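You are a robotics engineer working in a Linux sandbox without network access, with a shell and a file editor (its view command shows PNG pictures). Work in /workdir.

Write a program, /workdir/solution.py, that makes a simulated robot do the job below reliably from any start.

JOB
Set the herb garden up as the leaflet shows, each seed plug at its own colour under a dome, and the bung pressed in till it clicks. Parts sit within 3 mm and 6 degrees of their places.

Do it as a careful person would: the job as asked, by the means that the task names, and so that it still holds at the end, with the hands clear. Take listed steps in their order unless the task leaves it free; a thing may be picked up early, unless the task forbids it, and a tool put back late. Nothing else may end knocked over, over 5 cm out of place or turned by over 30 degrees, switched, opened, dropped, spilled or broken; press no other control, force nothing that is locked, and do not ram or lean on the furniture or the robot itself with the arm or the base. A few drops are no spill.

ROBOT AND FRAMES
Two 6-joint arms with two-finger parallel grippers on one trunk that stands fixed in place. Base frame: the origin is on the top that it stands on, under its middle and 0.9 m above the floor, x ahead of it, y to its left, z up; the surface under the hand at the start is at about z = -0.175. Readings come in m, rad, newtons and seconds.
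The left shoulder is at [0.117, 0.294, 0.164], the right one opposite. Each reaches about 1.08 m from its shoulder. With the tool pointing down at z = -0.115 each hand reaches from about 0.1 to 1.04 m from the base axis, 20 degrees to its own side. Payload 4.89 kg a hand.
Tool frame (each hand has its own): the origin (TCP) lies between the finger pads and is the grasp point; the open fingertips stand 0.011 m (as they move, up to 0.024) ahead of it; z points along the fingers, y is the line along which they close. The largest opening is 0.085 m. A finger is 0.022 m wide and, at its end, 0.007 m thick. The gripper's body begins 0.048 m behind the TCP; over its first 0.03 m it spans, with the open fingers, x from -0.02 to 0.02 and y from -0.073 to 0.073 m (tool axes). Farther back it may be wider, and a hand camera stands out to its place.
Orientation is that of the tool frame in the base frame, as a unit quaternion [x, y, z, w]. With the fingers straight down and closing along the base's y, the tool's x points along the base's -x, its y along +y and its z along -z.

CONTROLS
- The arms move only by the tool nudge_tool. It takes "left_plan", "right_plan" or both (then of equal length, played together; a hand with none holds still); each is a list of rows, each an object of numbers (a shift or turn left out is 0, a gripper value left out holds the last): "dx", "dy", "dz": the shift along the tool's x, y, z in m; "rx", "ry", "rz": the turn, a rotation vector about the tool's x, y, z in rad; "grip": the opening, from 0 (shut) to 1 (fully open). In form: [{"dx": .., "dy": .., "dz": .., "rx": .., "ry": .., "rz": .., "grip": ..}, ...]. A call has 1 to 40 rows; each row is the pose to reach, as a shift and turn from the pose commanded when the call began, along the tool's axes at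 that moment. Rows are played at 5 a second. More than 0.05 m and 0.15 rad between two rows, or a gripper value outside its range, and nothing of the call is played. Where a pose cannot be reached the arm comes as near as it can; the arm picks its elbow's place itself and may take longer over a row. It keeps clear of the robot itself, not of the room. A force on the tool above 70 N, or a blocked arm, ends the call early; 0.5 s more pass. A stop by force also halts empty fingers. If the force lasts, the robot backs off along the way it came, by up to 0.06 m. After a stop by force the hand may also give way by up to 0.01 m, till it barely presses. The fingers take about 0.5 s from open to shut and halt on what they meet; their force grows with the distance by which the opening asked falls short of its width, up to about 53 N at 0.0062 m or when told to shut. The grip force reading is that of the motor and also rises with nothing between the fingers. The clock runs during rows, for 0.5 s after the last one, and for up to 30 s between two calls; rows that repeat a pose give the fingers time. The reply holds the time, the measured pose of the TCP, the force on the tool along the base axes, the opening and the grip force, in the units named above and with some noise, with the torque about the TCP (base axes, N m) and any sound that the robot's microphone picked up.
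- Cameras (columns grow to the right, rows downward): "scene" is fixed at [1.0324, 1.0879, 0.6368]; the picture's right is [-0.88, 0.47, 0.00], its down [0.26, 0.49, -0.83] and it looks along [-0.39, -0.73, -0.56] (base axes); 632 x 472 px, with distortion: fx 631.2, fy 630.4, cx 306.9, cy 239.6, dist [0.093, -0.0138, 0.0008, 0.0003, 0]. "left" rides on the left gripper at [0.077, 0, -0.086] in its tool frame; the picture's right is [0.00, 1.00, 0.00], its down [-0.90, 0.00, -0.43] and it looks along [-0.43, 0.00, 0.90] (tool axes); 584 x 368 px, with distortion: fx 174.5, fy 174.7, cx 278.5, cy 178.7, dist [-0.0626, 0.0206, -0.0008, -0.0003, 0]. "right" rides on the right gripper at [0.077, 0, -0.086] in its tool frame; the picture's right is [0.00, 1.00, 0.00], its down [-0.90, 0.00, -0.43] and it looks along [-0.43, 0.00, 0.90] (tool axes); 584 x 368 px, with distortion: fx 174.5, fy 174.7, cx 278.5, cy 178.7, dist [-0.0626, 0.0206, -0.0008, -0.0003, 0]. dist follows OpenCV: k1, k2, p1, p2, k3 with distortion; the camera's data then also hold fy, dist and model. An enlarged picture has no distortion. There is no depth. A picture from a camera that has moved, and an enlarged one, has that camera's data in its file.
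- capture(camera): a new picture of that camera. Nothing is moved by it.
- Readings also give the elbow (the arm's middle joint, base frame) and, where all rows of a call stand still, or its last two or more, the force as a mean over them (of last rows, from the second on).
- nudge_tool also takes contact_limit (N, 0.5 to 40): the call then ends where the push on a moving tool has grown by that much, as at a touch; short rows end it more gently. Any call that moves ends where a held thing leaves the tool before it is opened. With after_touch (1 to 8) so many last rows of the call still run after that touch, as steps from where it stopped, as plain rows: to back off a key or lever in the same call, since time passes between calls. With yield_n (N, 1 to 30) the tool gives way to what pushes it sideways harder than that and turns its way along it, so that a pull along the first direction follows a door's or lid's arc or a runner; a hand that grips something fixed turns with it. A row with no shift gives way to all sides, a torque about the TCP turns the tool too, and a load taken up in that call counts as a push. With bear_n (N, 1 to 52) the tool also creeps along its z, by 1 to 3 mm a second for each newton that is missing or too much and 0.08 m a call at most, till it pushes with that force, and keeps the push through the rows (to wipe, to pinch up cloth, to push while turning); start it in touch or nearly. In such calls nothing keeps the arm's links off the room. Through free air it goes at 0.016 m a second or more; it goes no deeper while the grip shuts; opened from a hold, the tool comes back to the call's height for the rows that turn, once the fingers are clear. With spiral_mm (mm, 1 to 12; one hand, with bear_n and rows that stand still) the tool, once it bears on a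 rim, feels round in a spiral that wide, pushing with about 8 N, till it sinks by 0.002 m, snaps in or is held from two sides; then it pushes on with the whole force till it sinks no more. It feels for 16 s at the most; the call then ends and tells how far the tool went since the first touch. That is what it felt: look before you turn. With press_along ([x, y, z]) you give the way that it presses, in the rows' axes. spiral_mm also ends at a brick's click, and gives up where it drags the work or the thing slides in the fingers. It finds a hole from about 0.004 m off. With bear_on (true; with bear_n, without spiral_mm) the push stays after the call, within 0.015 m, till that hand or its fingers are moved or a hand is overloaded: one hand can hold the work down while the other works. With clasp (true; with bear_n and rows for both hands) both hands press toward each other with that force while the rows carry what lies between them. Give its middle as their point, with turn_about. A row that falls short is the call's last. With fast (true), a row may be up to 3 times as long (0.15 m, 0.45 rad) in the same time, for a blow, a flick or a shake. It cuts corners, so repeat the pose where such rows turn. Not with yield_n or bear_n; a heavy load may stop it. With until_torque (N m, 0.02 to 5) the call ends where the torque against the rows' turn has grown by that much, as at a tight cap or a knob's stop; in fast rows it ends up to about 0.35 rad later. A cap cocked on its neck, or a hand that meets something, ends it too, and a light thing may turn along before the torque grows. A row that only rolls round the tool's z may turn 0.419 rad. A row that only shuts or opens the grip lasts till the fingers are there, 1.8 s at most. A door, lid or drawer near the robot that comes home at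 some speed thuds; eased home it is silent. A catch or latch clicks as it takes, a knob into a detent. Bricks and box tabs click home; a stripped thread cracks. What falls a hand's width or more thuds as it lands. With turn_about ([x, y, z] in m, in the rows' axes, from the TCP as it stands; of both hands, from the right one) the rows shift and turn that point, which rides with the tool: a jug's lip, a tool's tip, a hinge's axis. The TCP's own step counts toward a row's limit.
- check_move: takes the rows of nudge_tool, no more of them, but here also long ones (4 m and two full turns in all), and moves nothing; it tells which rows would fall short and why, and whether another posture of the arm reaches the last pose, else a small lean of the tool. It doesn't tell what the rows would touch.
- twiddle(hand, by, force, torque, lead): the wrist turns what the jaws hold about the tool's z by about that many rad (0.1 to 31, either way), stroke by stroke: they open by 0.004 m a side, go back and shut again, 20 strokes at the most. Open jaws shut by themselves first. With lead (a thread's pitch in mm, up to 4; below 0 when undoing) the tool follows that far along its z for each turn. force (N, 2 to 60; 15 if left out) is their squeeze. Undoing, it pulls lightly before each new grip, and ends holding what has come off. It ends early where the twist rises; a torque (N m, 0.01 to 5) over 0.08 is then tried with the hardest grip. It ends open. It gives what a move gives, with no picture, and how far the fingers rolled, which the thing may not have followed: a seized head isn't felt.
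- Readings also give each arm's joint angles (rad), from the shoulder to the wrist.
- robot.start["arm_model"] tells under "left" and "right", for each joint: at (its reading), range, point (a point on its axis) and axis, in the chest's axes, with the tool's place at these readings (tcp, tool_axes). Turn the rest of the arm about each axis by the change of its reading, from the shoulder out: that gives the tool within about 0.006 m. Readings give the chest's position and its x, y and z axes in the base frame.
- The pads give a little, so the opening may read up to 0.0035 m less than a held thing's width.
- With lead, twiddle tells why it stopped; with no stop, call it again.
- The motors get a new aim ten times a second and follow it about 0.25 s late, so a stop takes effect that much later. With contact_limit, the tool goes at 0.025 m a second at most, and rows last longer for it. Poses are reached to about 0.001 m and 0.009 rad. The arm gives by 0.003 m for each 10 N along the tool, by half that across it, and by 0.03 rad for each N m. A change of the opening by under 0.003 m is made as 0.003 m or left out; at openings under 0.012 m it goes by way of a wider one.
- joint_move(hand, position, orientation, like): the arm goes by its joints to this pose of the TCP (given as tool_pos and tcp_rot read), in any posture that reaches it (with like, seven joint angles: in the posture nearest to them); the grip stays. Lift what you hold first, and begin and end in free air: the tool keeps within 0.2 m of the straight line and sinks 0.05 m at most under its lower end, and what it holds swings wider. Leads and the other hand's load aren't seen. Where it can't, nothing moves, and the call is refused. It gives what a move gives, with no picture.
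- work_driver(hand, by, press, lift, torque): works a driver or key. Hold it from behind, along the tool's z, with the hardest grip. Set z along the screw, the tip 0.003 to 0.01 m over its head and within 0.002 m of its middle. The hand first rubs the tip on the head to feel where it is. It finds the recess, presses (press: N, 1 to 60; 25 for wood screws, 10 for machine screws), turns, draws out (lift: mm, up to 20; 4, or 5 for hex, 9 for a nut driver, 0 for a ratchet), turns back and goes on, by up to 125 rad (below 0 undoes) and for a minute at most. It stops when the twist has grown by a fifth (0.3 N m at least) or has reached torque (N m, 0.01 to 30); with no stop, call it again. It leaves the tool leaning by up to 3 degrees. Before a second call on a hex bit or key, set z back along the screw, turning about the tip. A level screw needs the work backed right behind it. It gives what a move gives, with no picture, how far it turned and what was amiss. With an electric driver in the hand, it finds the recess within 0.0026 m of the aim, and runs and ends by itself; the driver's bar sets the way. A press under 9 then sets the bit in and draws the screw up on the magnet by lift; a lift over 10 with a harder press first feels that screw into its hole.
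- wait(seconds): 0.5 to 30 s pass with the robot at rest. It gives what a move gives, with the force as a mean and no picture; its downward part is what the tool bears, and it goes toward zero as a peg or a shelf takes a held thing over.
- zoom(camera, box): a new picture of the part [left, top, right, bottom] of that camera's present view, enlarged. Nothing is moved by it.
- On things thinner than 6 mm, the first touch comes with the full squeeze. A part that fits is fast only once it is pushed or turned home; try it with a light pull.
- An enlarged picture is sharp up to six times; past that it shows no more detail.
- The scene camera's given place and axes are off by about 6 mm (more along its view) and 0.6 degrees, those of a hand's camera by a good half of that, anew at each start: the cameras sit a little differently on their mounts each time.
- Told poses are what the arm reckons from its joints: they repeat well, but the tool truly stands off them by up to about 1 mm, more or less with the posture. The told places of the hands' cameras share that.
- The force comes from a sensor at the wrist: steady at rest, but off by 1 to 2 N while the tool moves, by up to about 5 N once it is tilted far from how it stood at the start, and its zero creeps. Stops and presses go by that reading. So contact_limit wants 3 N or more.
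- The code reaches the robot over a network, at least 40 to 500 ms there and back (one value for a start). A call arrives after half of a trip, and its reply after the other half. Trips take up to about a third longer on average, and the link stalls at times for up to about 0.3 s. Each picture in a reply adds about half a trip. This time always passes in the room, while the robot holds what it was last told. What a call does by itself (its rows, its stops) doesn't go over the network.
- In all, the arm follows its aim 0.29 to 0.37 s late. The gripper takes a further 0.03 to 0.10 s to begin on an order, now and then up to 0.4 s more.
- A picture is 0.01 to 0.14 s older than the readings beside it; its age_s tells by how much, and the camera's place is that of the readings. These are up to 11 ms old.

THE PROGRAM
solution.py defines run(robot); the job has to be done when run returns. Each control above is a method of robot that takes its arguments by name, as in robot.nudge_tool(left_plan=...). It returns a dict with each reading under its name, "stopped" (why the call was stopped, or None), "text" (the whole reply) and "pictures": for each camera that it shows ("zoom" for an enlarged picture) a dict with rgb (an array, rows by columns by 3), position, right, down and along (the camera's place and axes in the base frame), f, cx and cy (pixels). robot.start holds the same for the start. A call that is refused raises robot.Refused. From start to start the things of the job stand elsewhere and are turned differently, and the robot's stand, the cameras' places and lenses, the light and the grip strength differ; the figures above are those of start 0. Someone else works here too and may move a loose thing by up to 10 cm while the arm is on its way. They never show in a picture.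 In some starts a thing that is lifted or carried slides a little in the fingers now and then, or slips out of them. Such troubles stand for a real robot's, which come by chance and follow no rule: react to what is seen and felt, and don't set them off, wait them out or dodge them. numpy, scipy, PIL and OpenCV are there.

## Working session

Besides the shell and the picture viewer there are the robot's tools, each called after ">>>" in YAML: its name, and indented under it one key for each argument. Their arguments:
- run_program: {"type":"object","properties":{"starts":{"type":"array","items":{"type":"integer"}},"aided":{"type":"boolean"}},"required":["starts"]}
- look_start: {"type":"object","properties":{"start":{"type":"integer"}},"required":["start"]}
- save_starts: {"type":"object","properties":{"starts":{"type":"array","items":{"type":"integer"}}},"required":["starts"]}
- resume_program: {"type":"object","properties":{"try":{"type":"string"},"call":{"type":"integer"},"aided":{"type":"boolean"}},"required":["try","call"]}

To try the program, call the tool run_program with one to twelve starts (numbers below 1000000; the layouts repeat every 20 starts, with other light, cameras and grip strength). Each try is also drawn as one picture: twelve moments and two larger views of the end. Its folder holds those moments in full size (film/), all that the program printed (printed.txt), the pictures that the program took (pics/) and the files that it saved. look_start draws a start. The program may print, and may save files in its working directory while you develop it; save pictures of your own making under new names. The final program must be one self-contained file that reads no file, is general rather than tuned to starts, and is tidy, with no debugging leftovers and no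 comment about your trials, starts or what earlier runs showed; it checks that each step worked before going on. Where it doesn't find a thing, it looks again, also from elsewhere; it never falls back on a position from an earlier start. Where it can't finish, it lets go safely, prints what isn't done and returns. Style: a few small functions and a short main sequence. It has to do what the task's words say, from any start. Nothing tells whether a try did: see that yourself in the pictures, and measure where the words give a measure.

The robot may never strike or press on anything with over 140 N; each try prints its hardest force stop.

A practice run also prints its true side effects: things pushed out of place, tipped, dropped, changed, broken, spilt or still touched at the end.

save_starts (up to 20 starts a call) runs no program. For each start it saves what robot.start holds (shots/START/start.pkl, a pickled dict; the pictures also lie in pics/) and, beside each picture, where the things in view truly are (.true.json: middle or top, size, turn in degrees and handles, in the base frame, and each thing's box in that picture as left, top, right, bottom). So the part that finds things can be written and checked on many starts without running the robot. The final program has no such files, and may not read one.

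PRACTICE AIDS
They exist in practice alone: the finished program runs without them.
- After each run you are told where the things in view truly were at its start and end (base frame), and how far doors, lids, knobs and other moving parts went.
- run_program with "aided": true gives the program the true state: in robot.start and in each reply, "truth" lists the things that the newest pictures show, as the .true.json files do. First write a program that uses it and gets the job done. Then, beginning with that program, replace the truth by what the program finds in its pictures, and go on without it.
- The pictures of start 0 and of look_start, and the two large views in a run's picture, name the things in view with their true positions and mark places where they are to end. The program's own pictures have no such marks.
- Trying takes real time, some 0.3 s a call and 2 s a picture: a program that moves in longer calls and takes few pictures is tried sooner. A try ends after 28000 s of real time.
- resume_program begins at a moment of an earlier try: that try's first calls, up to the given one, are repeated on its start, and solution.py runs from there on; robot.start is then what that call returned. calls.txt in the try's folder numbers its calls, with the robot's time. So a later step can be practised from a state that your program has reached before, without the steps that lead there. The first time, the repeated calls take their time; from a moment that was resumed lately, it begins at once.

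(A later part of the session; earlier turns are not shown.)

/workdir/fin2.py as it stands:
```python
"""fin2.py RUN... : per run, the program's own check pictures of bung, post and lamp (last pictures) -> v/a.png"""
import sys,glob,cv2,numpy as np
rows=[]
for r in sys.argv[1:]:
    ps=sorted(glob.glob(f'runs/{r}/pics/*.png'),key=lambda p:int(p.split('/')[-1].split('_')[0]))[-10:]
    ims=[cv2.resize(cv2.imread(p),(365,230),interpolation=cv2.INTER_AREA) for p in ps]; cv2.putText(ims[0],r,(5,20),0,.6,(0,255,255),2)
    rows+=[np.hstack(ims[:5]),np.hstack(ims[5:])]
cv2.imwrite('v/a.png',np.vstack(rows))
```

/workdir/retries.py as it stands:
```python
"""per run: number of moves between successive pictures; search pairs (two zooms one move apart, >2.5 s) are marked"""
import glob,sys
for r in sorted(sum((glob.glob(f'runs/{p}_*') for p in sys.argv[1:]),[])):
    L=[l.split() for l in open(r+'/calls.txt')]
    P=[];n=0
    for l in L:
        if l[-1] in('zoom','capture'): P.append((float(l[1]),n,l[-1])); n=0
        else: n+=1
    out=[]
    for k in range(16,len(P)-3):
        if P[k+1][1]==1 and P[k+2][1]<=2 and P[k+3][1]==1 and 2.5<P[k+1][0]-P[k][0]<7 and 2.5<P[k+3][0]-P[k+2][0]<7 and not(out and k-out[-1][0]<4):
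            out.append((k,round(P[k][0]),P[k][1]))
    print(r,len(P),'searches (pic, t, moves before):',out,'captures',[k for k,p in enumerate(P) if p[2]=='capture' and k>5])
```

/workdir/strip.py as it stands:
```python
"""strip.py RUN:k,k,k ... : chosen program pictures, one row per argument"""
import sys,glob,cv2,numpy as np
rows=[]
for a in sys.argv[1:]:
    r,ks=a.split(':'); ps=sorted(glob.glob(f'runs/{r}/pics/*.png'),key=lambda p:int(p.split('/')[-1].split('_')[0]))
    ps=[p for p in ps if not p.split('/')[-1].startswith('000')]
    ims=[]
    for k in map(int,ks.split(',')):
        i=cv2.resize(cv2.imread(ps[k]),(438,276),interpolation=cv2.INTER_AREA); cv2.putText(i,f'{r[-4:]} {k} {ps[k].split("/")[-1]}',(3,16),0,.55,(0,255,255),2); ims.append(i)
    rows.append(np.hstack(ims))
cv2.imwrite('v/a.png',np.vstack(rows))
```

View /workdir/v/a.png

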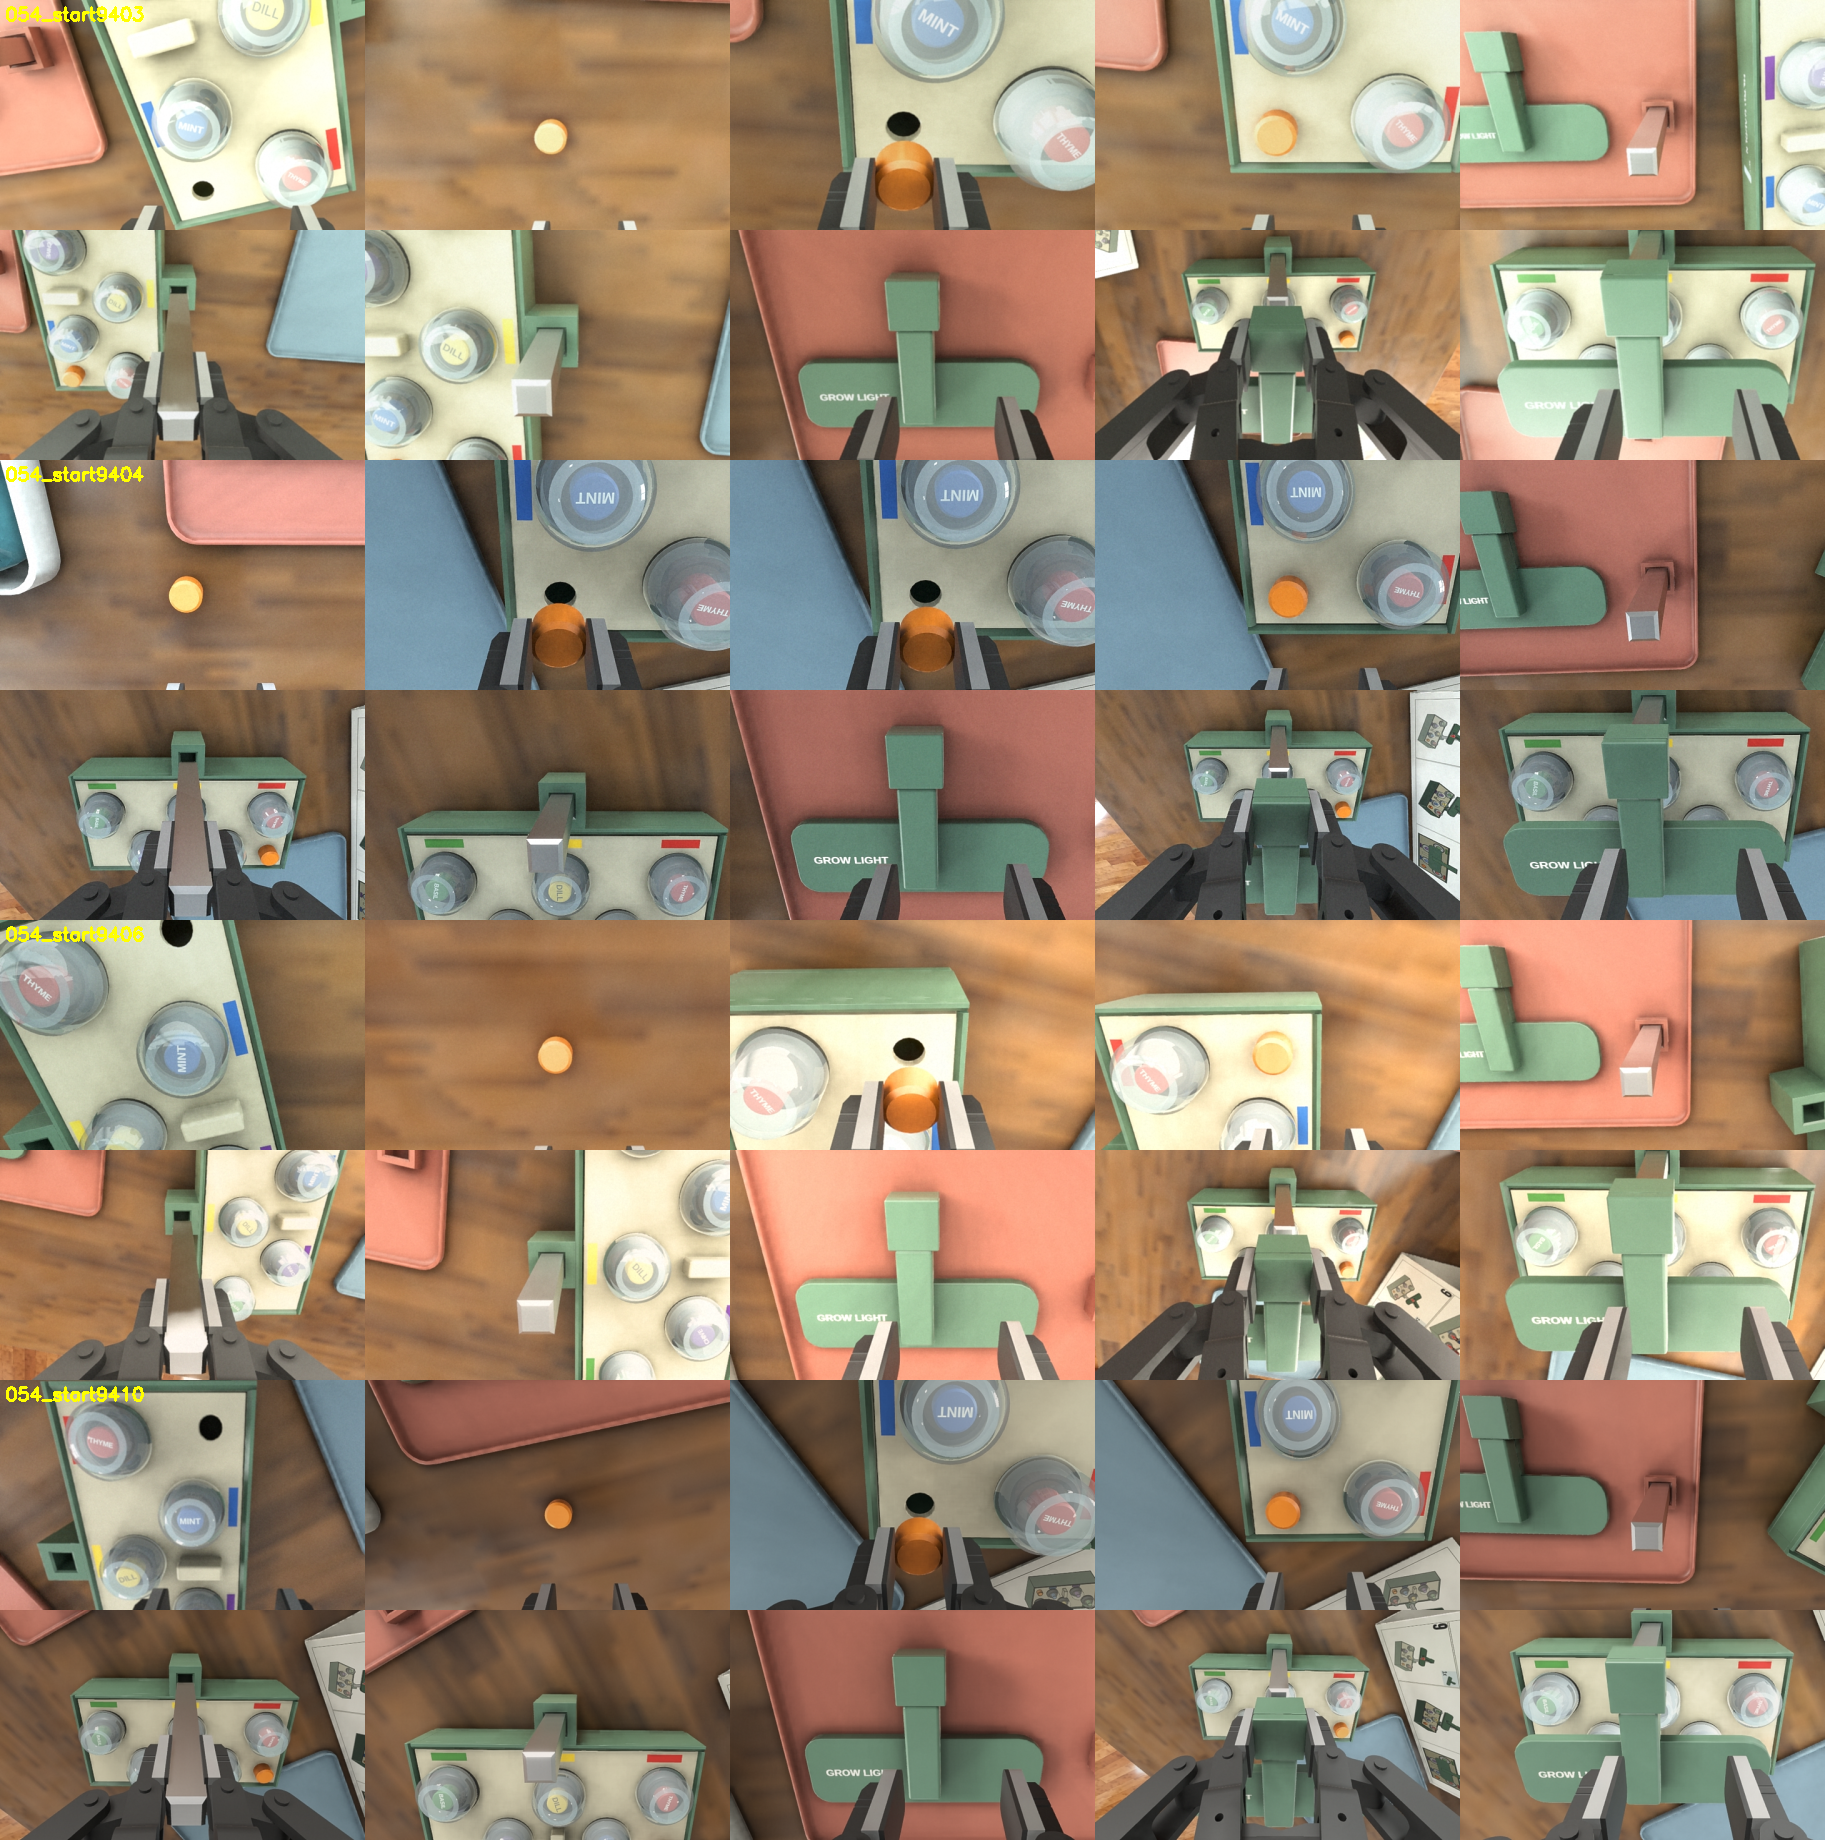

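>>> run_program:
  starts: [9515,9518,9519]

```text
start 9515: the program ran to its end; ended at 1365 s after 528 calls; force stops 0; side effects: none; picture: runs/055_start9515/film.png
truly, at the start (base frame, m): herb garden tank middle [0.577, 0.033, -0.14], turned 5.0 degrees; little water pump middle [0.62, -0.2, -0.149], turned 94.0 degrees; planting deck middle [0.426, -0.314, -0.158], turned 94.0 degrees; black net cup middle [0.404, 0.209, -0.15], turned 90.0 degrees; basil seed plug middle [0.478, 0.337, -0.144], turned 90.0 degrees; clear sprouting dome middle [0.404, 0.401, -0.154], turned 90.0 degrees; black net cup middle [0.404, 0.337, -0.15], turned 90.0 degrees; chive seed plug middle [0.657, 0.297, -0.144], turned -67.0 degrees; clear sprouting dome middle [0.478, 0.209, -0.154], turned 90.0 degrees; black net cup middle [0.478, 0.273, -0.15], turned 90.0 degrees; dill seed plug middle [0.404, 0.273, -0.144], turned 90.0 degrees; clear sprouting dome middle [0.552, 0.337, -0.154], turned 90.0 degrees; black net cup middle [0.478, 0.401, -0.15], turned 90.0 degrees; mint seed plug middle [0.552, 0.273, -0.144], turned 90.0 degrees; clear sprouting dome middle [0.626, 0.209, -0.154], turned 90.0 degrees; black net cup middle [0.552, 0.209, -0.15], turned 90.0 degrees
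truly, at the end (base frame, m): herb garden tank middle [0.577, 0.033, -0.14], turned 5.0 degrees; little water pump middle [0.518, 0.011, -0.141], turned 174.0 degrees; planting deck middle [0.578, 0.016, -0.1], turned 5.0 degrees; black net cup middle [0.536, -0.015, -0.116], turned 82.0 degrees; basil seed plug middle [0.485, 0.031, -0.106], turned 66.0 degrees; clear sprouting dome middle [0.485, 0.03, -0.087], turned 49.0 degrees; black net cup middle [0.577, 0.04, -0.116], turned 49.0 degrees; chive seed plug middle [0.536, -0.015, -0.106], turned -92.0 degrees; clear sprouting dome middle [0.668, 0.048, -0.087], turned 81.0 degrees; black net cup middle [0.668, 0.048, -0.116], turned 60.0 degrees; dill seed plug middle [0.576, 0.04, -0.106], turned 66.0 degrees; clear sprouting dome middle [0.578, 0.039, -0.087], turned 50.0 degrees; black net cup middle [0.485, 0.03, -0.116], turned 49.0 degrees; mint seed plug middle [0.626, -0.005, -0.106], turned 65.0 degrees; clear sprouting dome middle [0.536, -0.015, -0.087], turned 96.0 degrees; black net cup middle [0.626, -0.005, -0.116], turned 82.0 degrees

start 9518: the program ran to its end; ended at 1118 s after 519 calls; force stops 0; side effects: none; picture: runs/055_start9518/film.png
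truly, at the start (base frame, m): herb garden tank middle [0.545, -0.057, -0.14], turned 154.0 degrees; little water pump middle [0.62, -0.256, -0.149], turned 88.0 degrees; planting deck middle [0.414, -0.348, -0.158], turned 88.0 degrees; black net cup middle [0.404, 0.159, -0.15], turned 90.0 degrees; basil seed plug middle [0.478, 0.287, -0.144], turned 90.0 degrees; clear sprouting dome middle [0.404, 0.351, -0.154], turned 90.0 degrees; black net cup middle [0.404, 0.287, -0.15], turned 90.0 degrees; chive seed plug middle [0.722, 0.2, -0.148], turned -158.0 degrees; clear sprouting dome middle [0.478, 0.159, -0.154], turned 90.0 degrees; black net cup middle [0.478, 0.223, -0.15], turned 90.0 degrees; dill seed plug middle [0.404, 0.223, -0.144], turned 90.0 degrees; clear sprouting dome middle [0.552, 0.287, -0.154], turned 90.0 degrees; black net cup middle [0.478, 0.351, -0.15], turned 90.0 degrees; mint seed plug middle [0.552, 0.223, -0.144], turned 90.0 degrees; clear sprouting dome middle [0.626, 0.159, -0.154], turned 90.0 degrees; black net cup middle [0.552, 0.159, -0.15], turned 90.0 degrees
truly, at the end (base frame, m): herb garden tank middle [0.545, -0.057, -0.14], turned 154.0 degrees; planting deck middle [0.553, -0.042, -0.1], turned 154.0 degrees; black net cup middle [0.606, -0.039, -0.116], turned 80.0 degrees; basil seed plug middle [0.626, -0.105, -0.106], turned 67.0 degrees; clear sprouting dome middle [0.626, -0.104, -0.087], turned 48.0 degrees; black net cup middle [0.523, 0.0, -0.116], turned 64.0 degrees; chive seed plug middle [0.607, -0.04, -0.106], turned -110.0 degrees; clear sprouting dome middle [0.524, 0.0, -0.087], turned 80.0 degrees; black net cup middle [0.542, -0.064, -0.116], turned 66.0 degrees; dill seed plug middle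 [0.543, -0.065, -0.106], turned 65.0 degrees; clear sprouting dome middle [0.461, -0.023, -0.087], turned 50.0 degrees; black net cup middle [0.626, -0.104, -0.116], turned 49.0 degrees; mint seed plug middle [0.524, 0.0, -0.106], turned 65.0 degrees; clear sprouting dome middle [0.608, -0.039, -0.087], turned 80.0 degrees; black net cup middle [0.461, -0.023, -0.116], turned 65.0 degrees; thyme seed plug middle [0.461, -0.023, -0.106], turned 49.0 degrees

start 9519: the program ran to its end; ended at 1313 s after 528 calls; force stops 0; side effects: none; picture: runs/055_start9519/film.png
truly, at the start (base frame, m): herb garden tank middle [0.569, 0.047, -0.14], turned -86.0 degrees; little water pump middle [0.616, -0.157, -0.149], turned 91.0 degrees; planting deck middle [0.416, -0.261, -0.158], turned 91.0 degrees; black net cup middle [0.404, 0.259, -0.15], turned 90.0 degrees; basil seed plug middle [0.478, 0.387, -0.144], turned 90.0 degrees; clear sprouting dome middle [0.404, 0.451, -0.154], turned 90.0 degrees; black net cup middle [0.404, 0.387, -0.15], turned 90.0 degrees; chive seed plug middle [0.649, 0.345, -0.144], turned 176.0 degrees; clear sprouting dome middle [0.478, 0.259, -0.154], turned 90.0 degrees; black net cup middle [0.478, 0.323, -0.15], turned 90.0 degrees; dill seed plug middle [0.404, 0.323, -0.144], turned 90.0 degrees; clear sprouting dome middle [0.552, 0.387, -0.154], turned 90.0 degrees; black net cup middle [0.478, 0.451, -0.15], turned 90.0 degrees; mint seed plug middle [0.552, 0.323, -0.144], turned 90.0 degrees; clear sprouting dome middle [0.626, 0.259, -0.154], turned 90.0 degrees; black net cup middle [0.552, 0.259, -0.15], turned 90.0 degrees
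truly, at the end (base frame, m): herb garden tank middle [0.569, 0.047, -0.14], turned -86.0 degrees; little water pump middle [0.548, 0.106, -0.141], turned 80.0 degrees; planting deck middle [0.552, 0.046, -0.1], turned -87.0 degrees; black net cup middle [0.523, 0.09, -0.116], turned 62.0 degrees; basil seed plug middle [0.571, 0.139, -0.106], turned 62.0 degrees; clear sprouting dome middle [0.577, 0.046, -0.087], turned 33.0 degrees; black net cup middle [0.571, 0.139, -0.116], turned 16.0 degrees; chive seed plug middle [0.523, 0.091, -0.106], turned 149.0 degrees; clear sprouting dome middle [0.523, 0.09, -0.087], turned 18.0 degrees; black net cup middle [0.576, 0.047, -0.116], turned 63.0 degrees; dill seed plug middle [0.577, 0.046, -0.106], turned 63.0 degrees; clear sprouting dome middle [0.527, -0.002, -0.087], turned -13.0 degrees; black net cup middle [0.527, -0.002, -0.116], turned 46.0 degrees; mint seed plug middle [0.528, -0.002, -0.106], turned 63.0 degrees; clear sprouting dome middle [0.581, -0.046, -0.087], turned 63.0 degrees; black net cup middle [0.581, -0.045, -0.116], turned 33.0 degrees
```

```bash
cd /workdir; md5sum solution.py cand_050.py; wc -c runs/05[0-5]_*/printed.txt | tail -1; python3 retries.py 055; python3 fin2.py $(cd runs; ls -d 055_*)
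```

```text
36997d87f6cee8d4781939ea8daf094d  solution.py
36997d87f6cee8d4781939ea8daf094d  cand_050.py
0 total
runs/055_start9515 83 searches (pic, t, moves before): [(28, 380, 10)] captures []
runs/055_start9518 82 searches (pic, t, moves before): [(49, 620, 8)] captures [51]
runs/055_start9519 84 searches (pic, t, moves before): [] captures []
```

View /workdir/v/a.png

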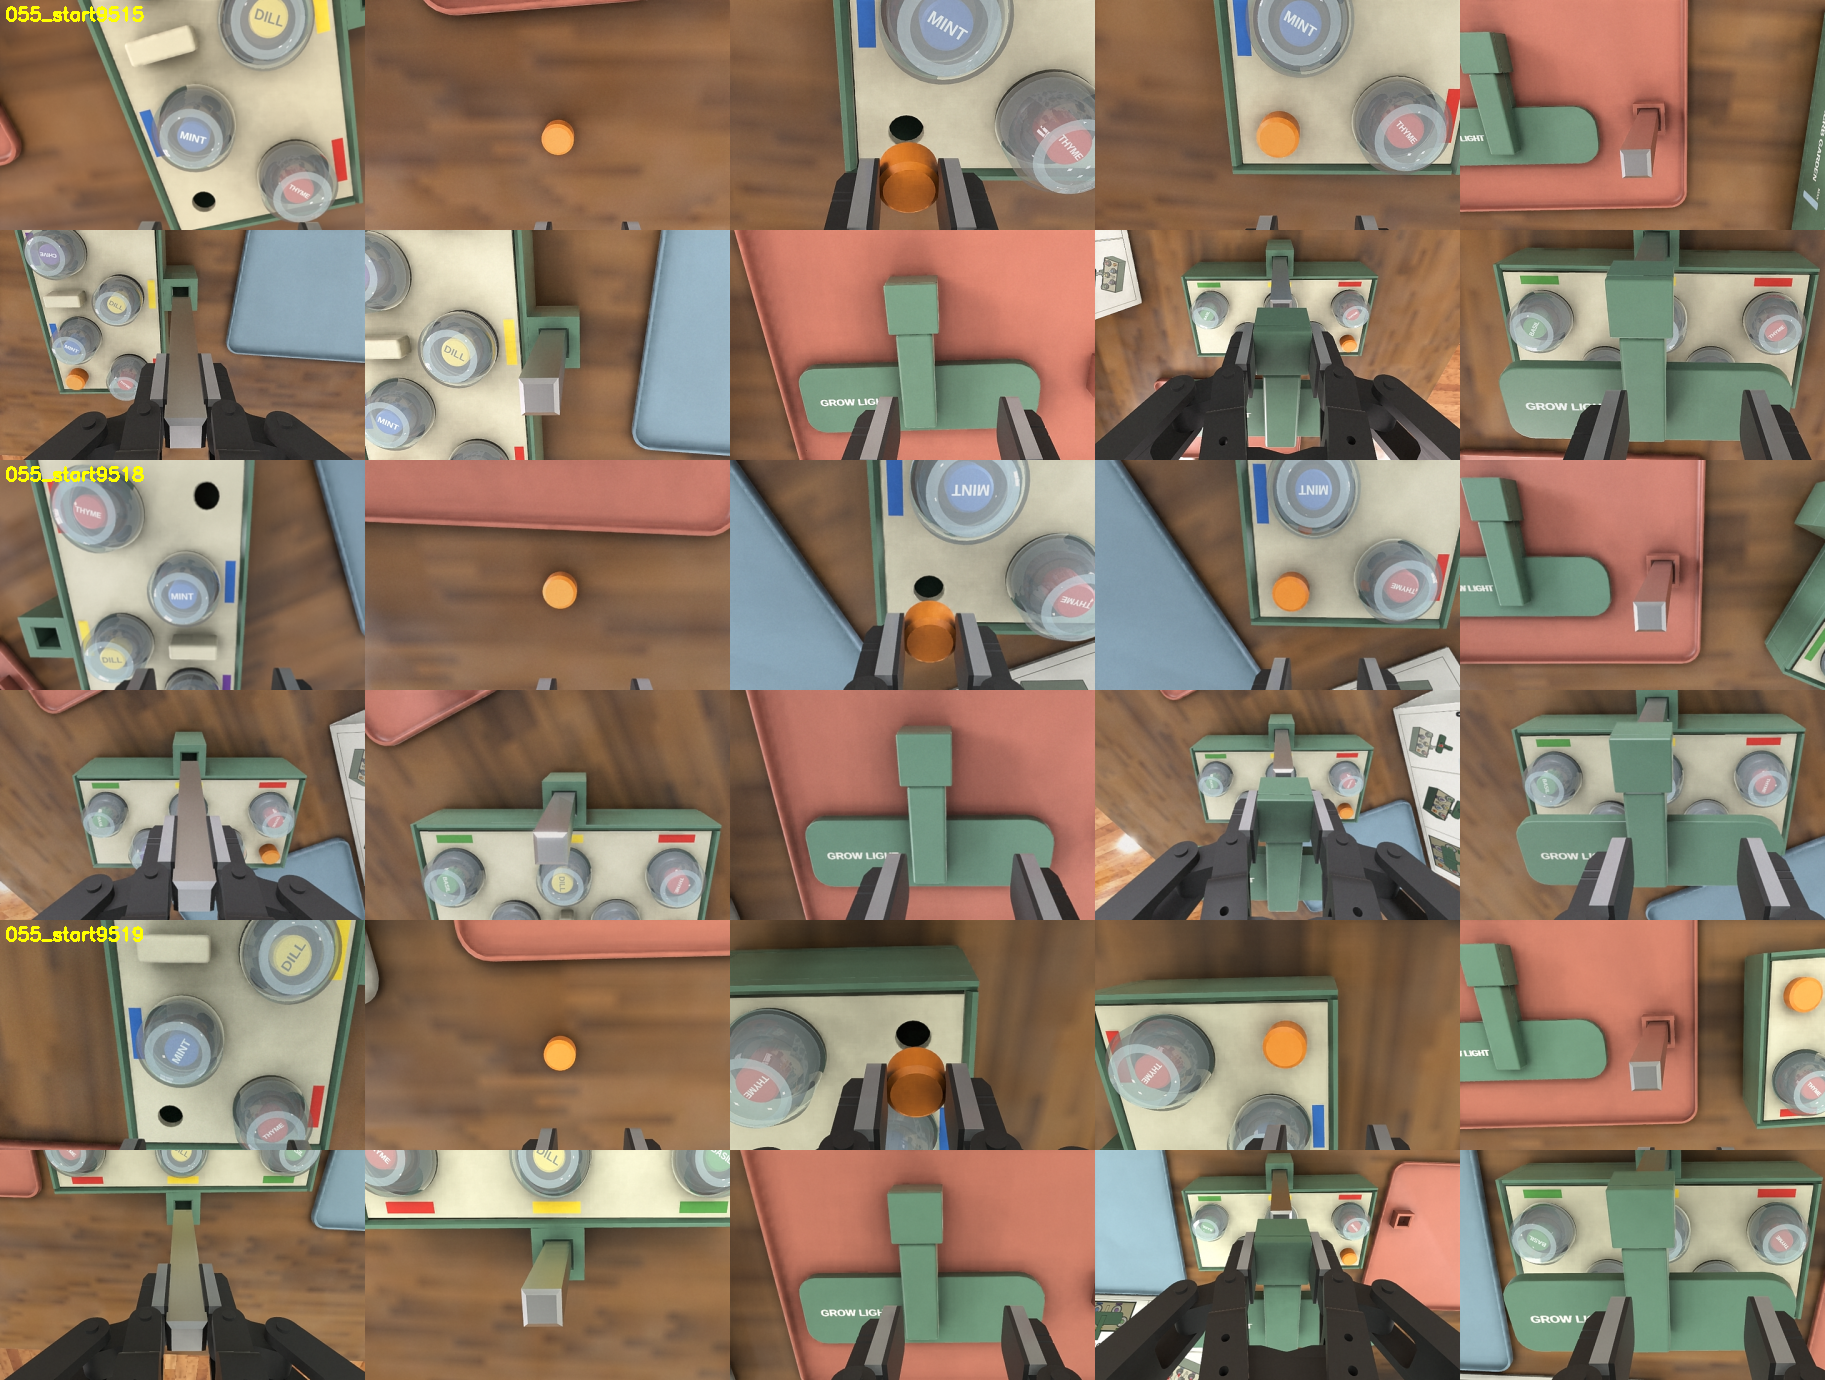

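```bash
cd /workdir && python3 strip.py 055_start9515:27,28,30,32 055_start9518:50,51,52,53 054_start9403:64,65,66,68; cp v/a.png v/b.png; ls runs/055_start9519/film | tail -4; python3 - <<'EOF'
import glob,cv2,numpy as np
ims=[]
for r in sorted(glob.glob('runs/05[0-5]_*')):
    p=sorted(glob.glob(r+'/film/*'))
    p=[q for q in p if q.endswith(('png','jpg'))][-1]
    i=cv2.resize(cv2.imread(p),(320,240),interpolation=cv2.INTER_AREA); cv2.putText(i,r[-4:],(4,232),0,.6,(0,255,255),2); ims.append(i)
while len(ims)%6: ims.append(0*ims[0])
cv2.imwrite('v/a.png',np.vstack([np.hstack(ims[i:i+6]) for i in range(0,len(ims),6)]))
EOF
grep -nE "open\(|pickle|truth|imwrite|\.save|print\(|import " solution.py; grep -niE "#.*(start [0-9]|trial|earlier run|debug)" solution.py; wc -l solution.py
```

```text
08_763s.png
09_1056s.png
10_1176s.png
11_1313s.png
7:from collections import Counter
8:from contextlib import suppress
9:from copy import copy
10:from dataclasses import dataclass
11:from itertools import permutations, product
13:import cv2
14:import numpy as np
15:from scipy.ndimage import maximum_filter
16:from scipy.spatial.transform import Rotation
1258:    def open(self):
1733:        print(f'Stopped: {reason}. Not done:', ', '.join(f'{count} x {kind}' for kind, count in left.items()))
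1734 solution.py
```

View /workdir/v/b.png

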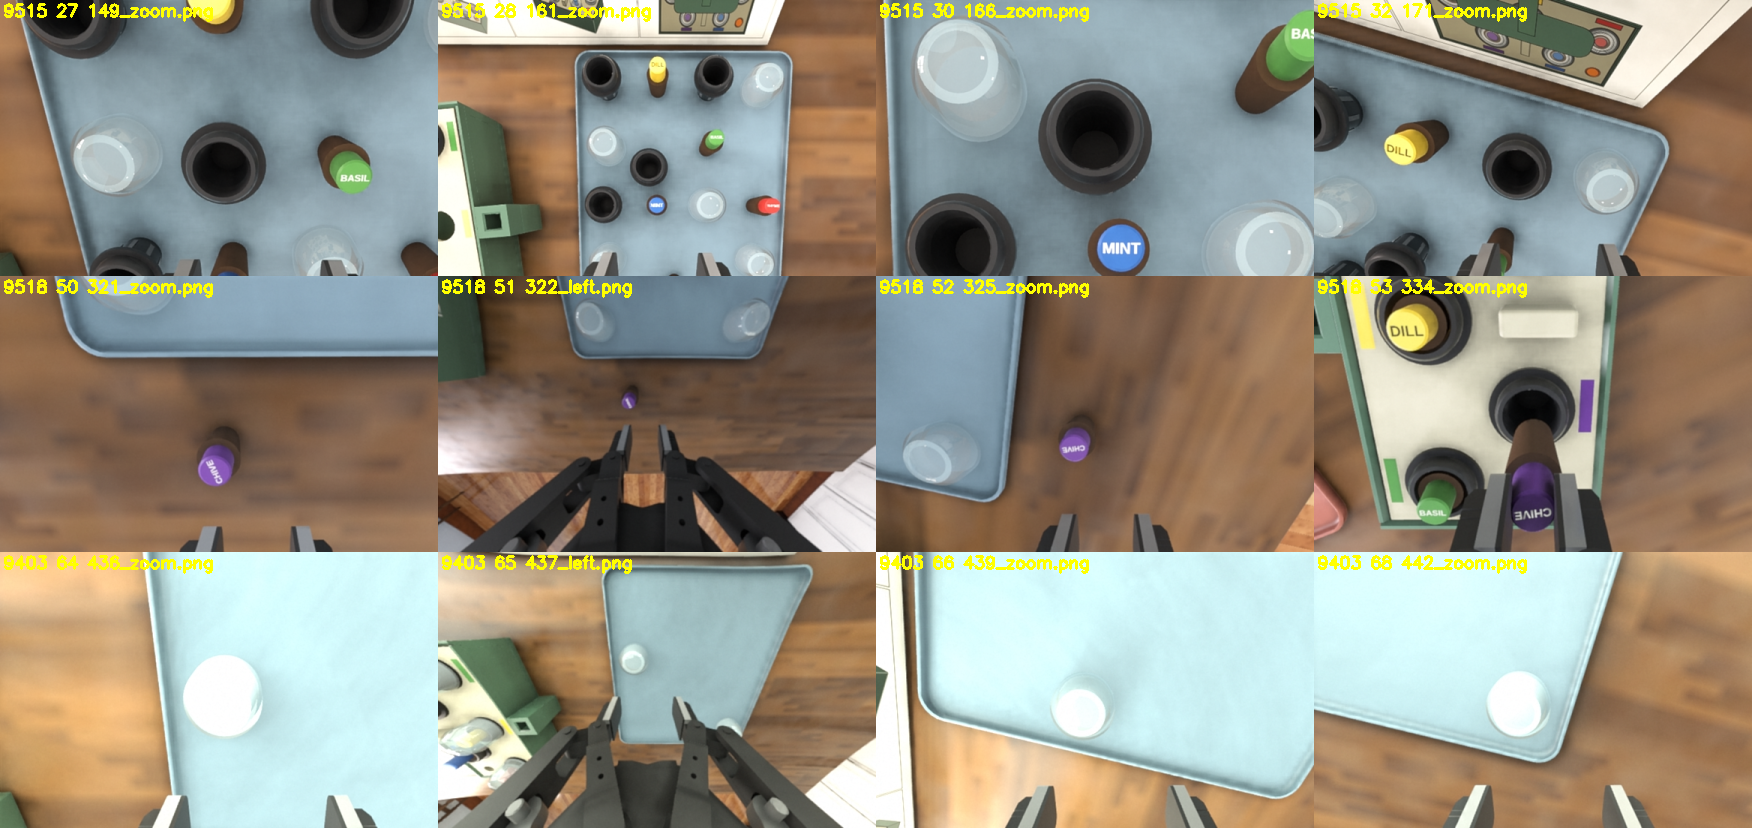

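View /workdir/v/a.png

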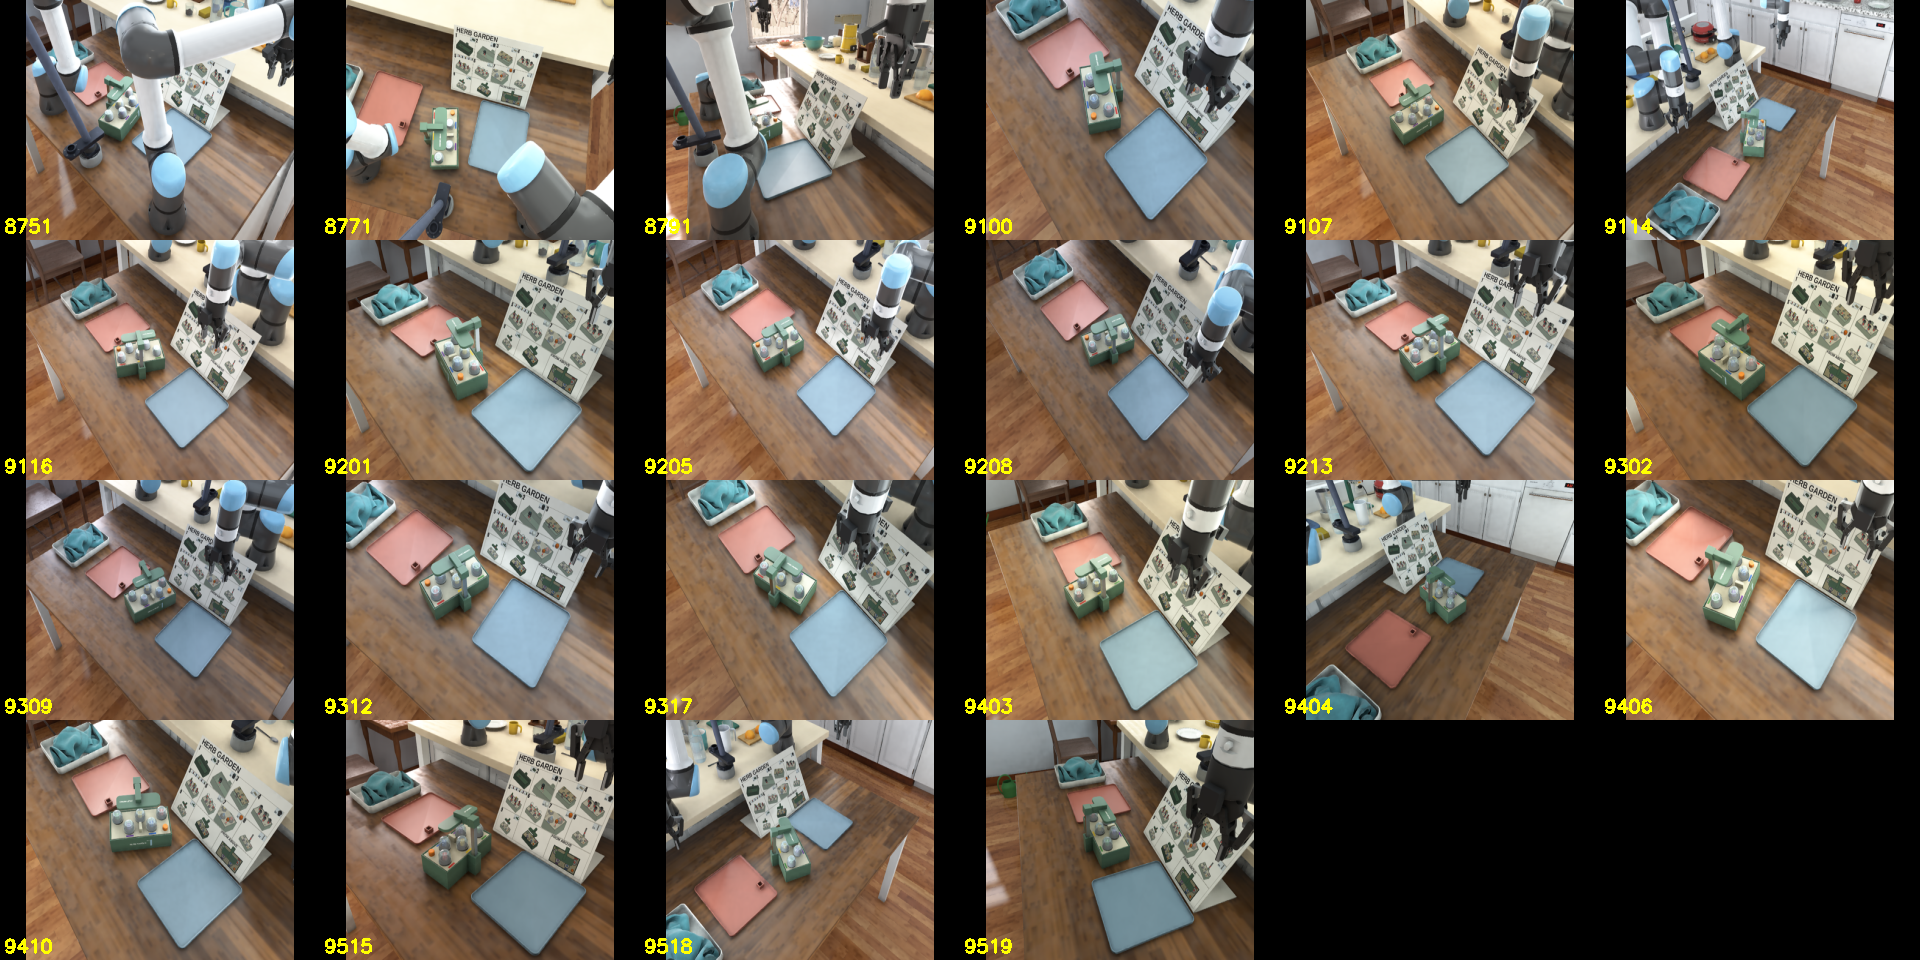

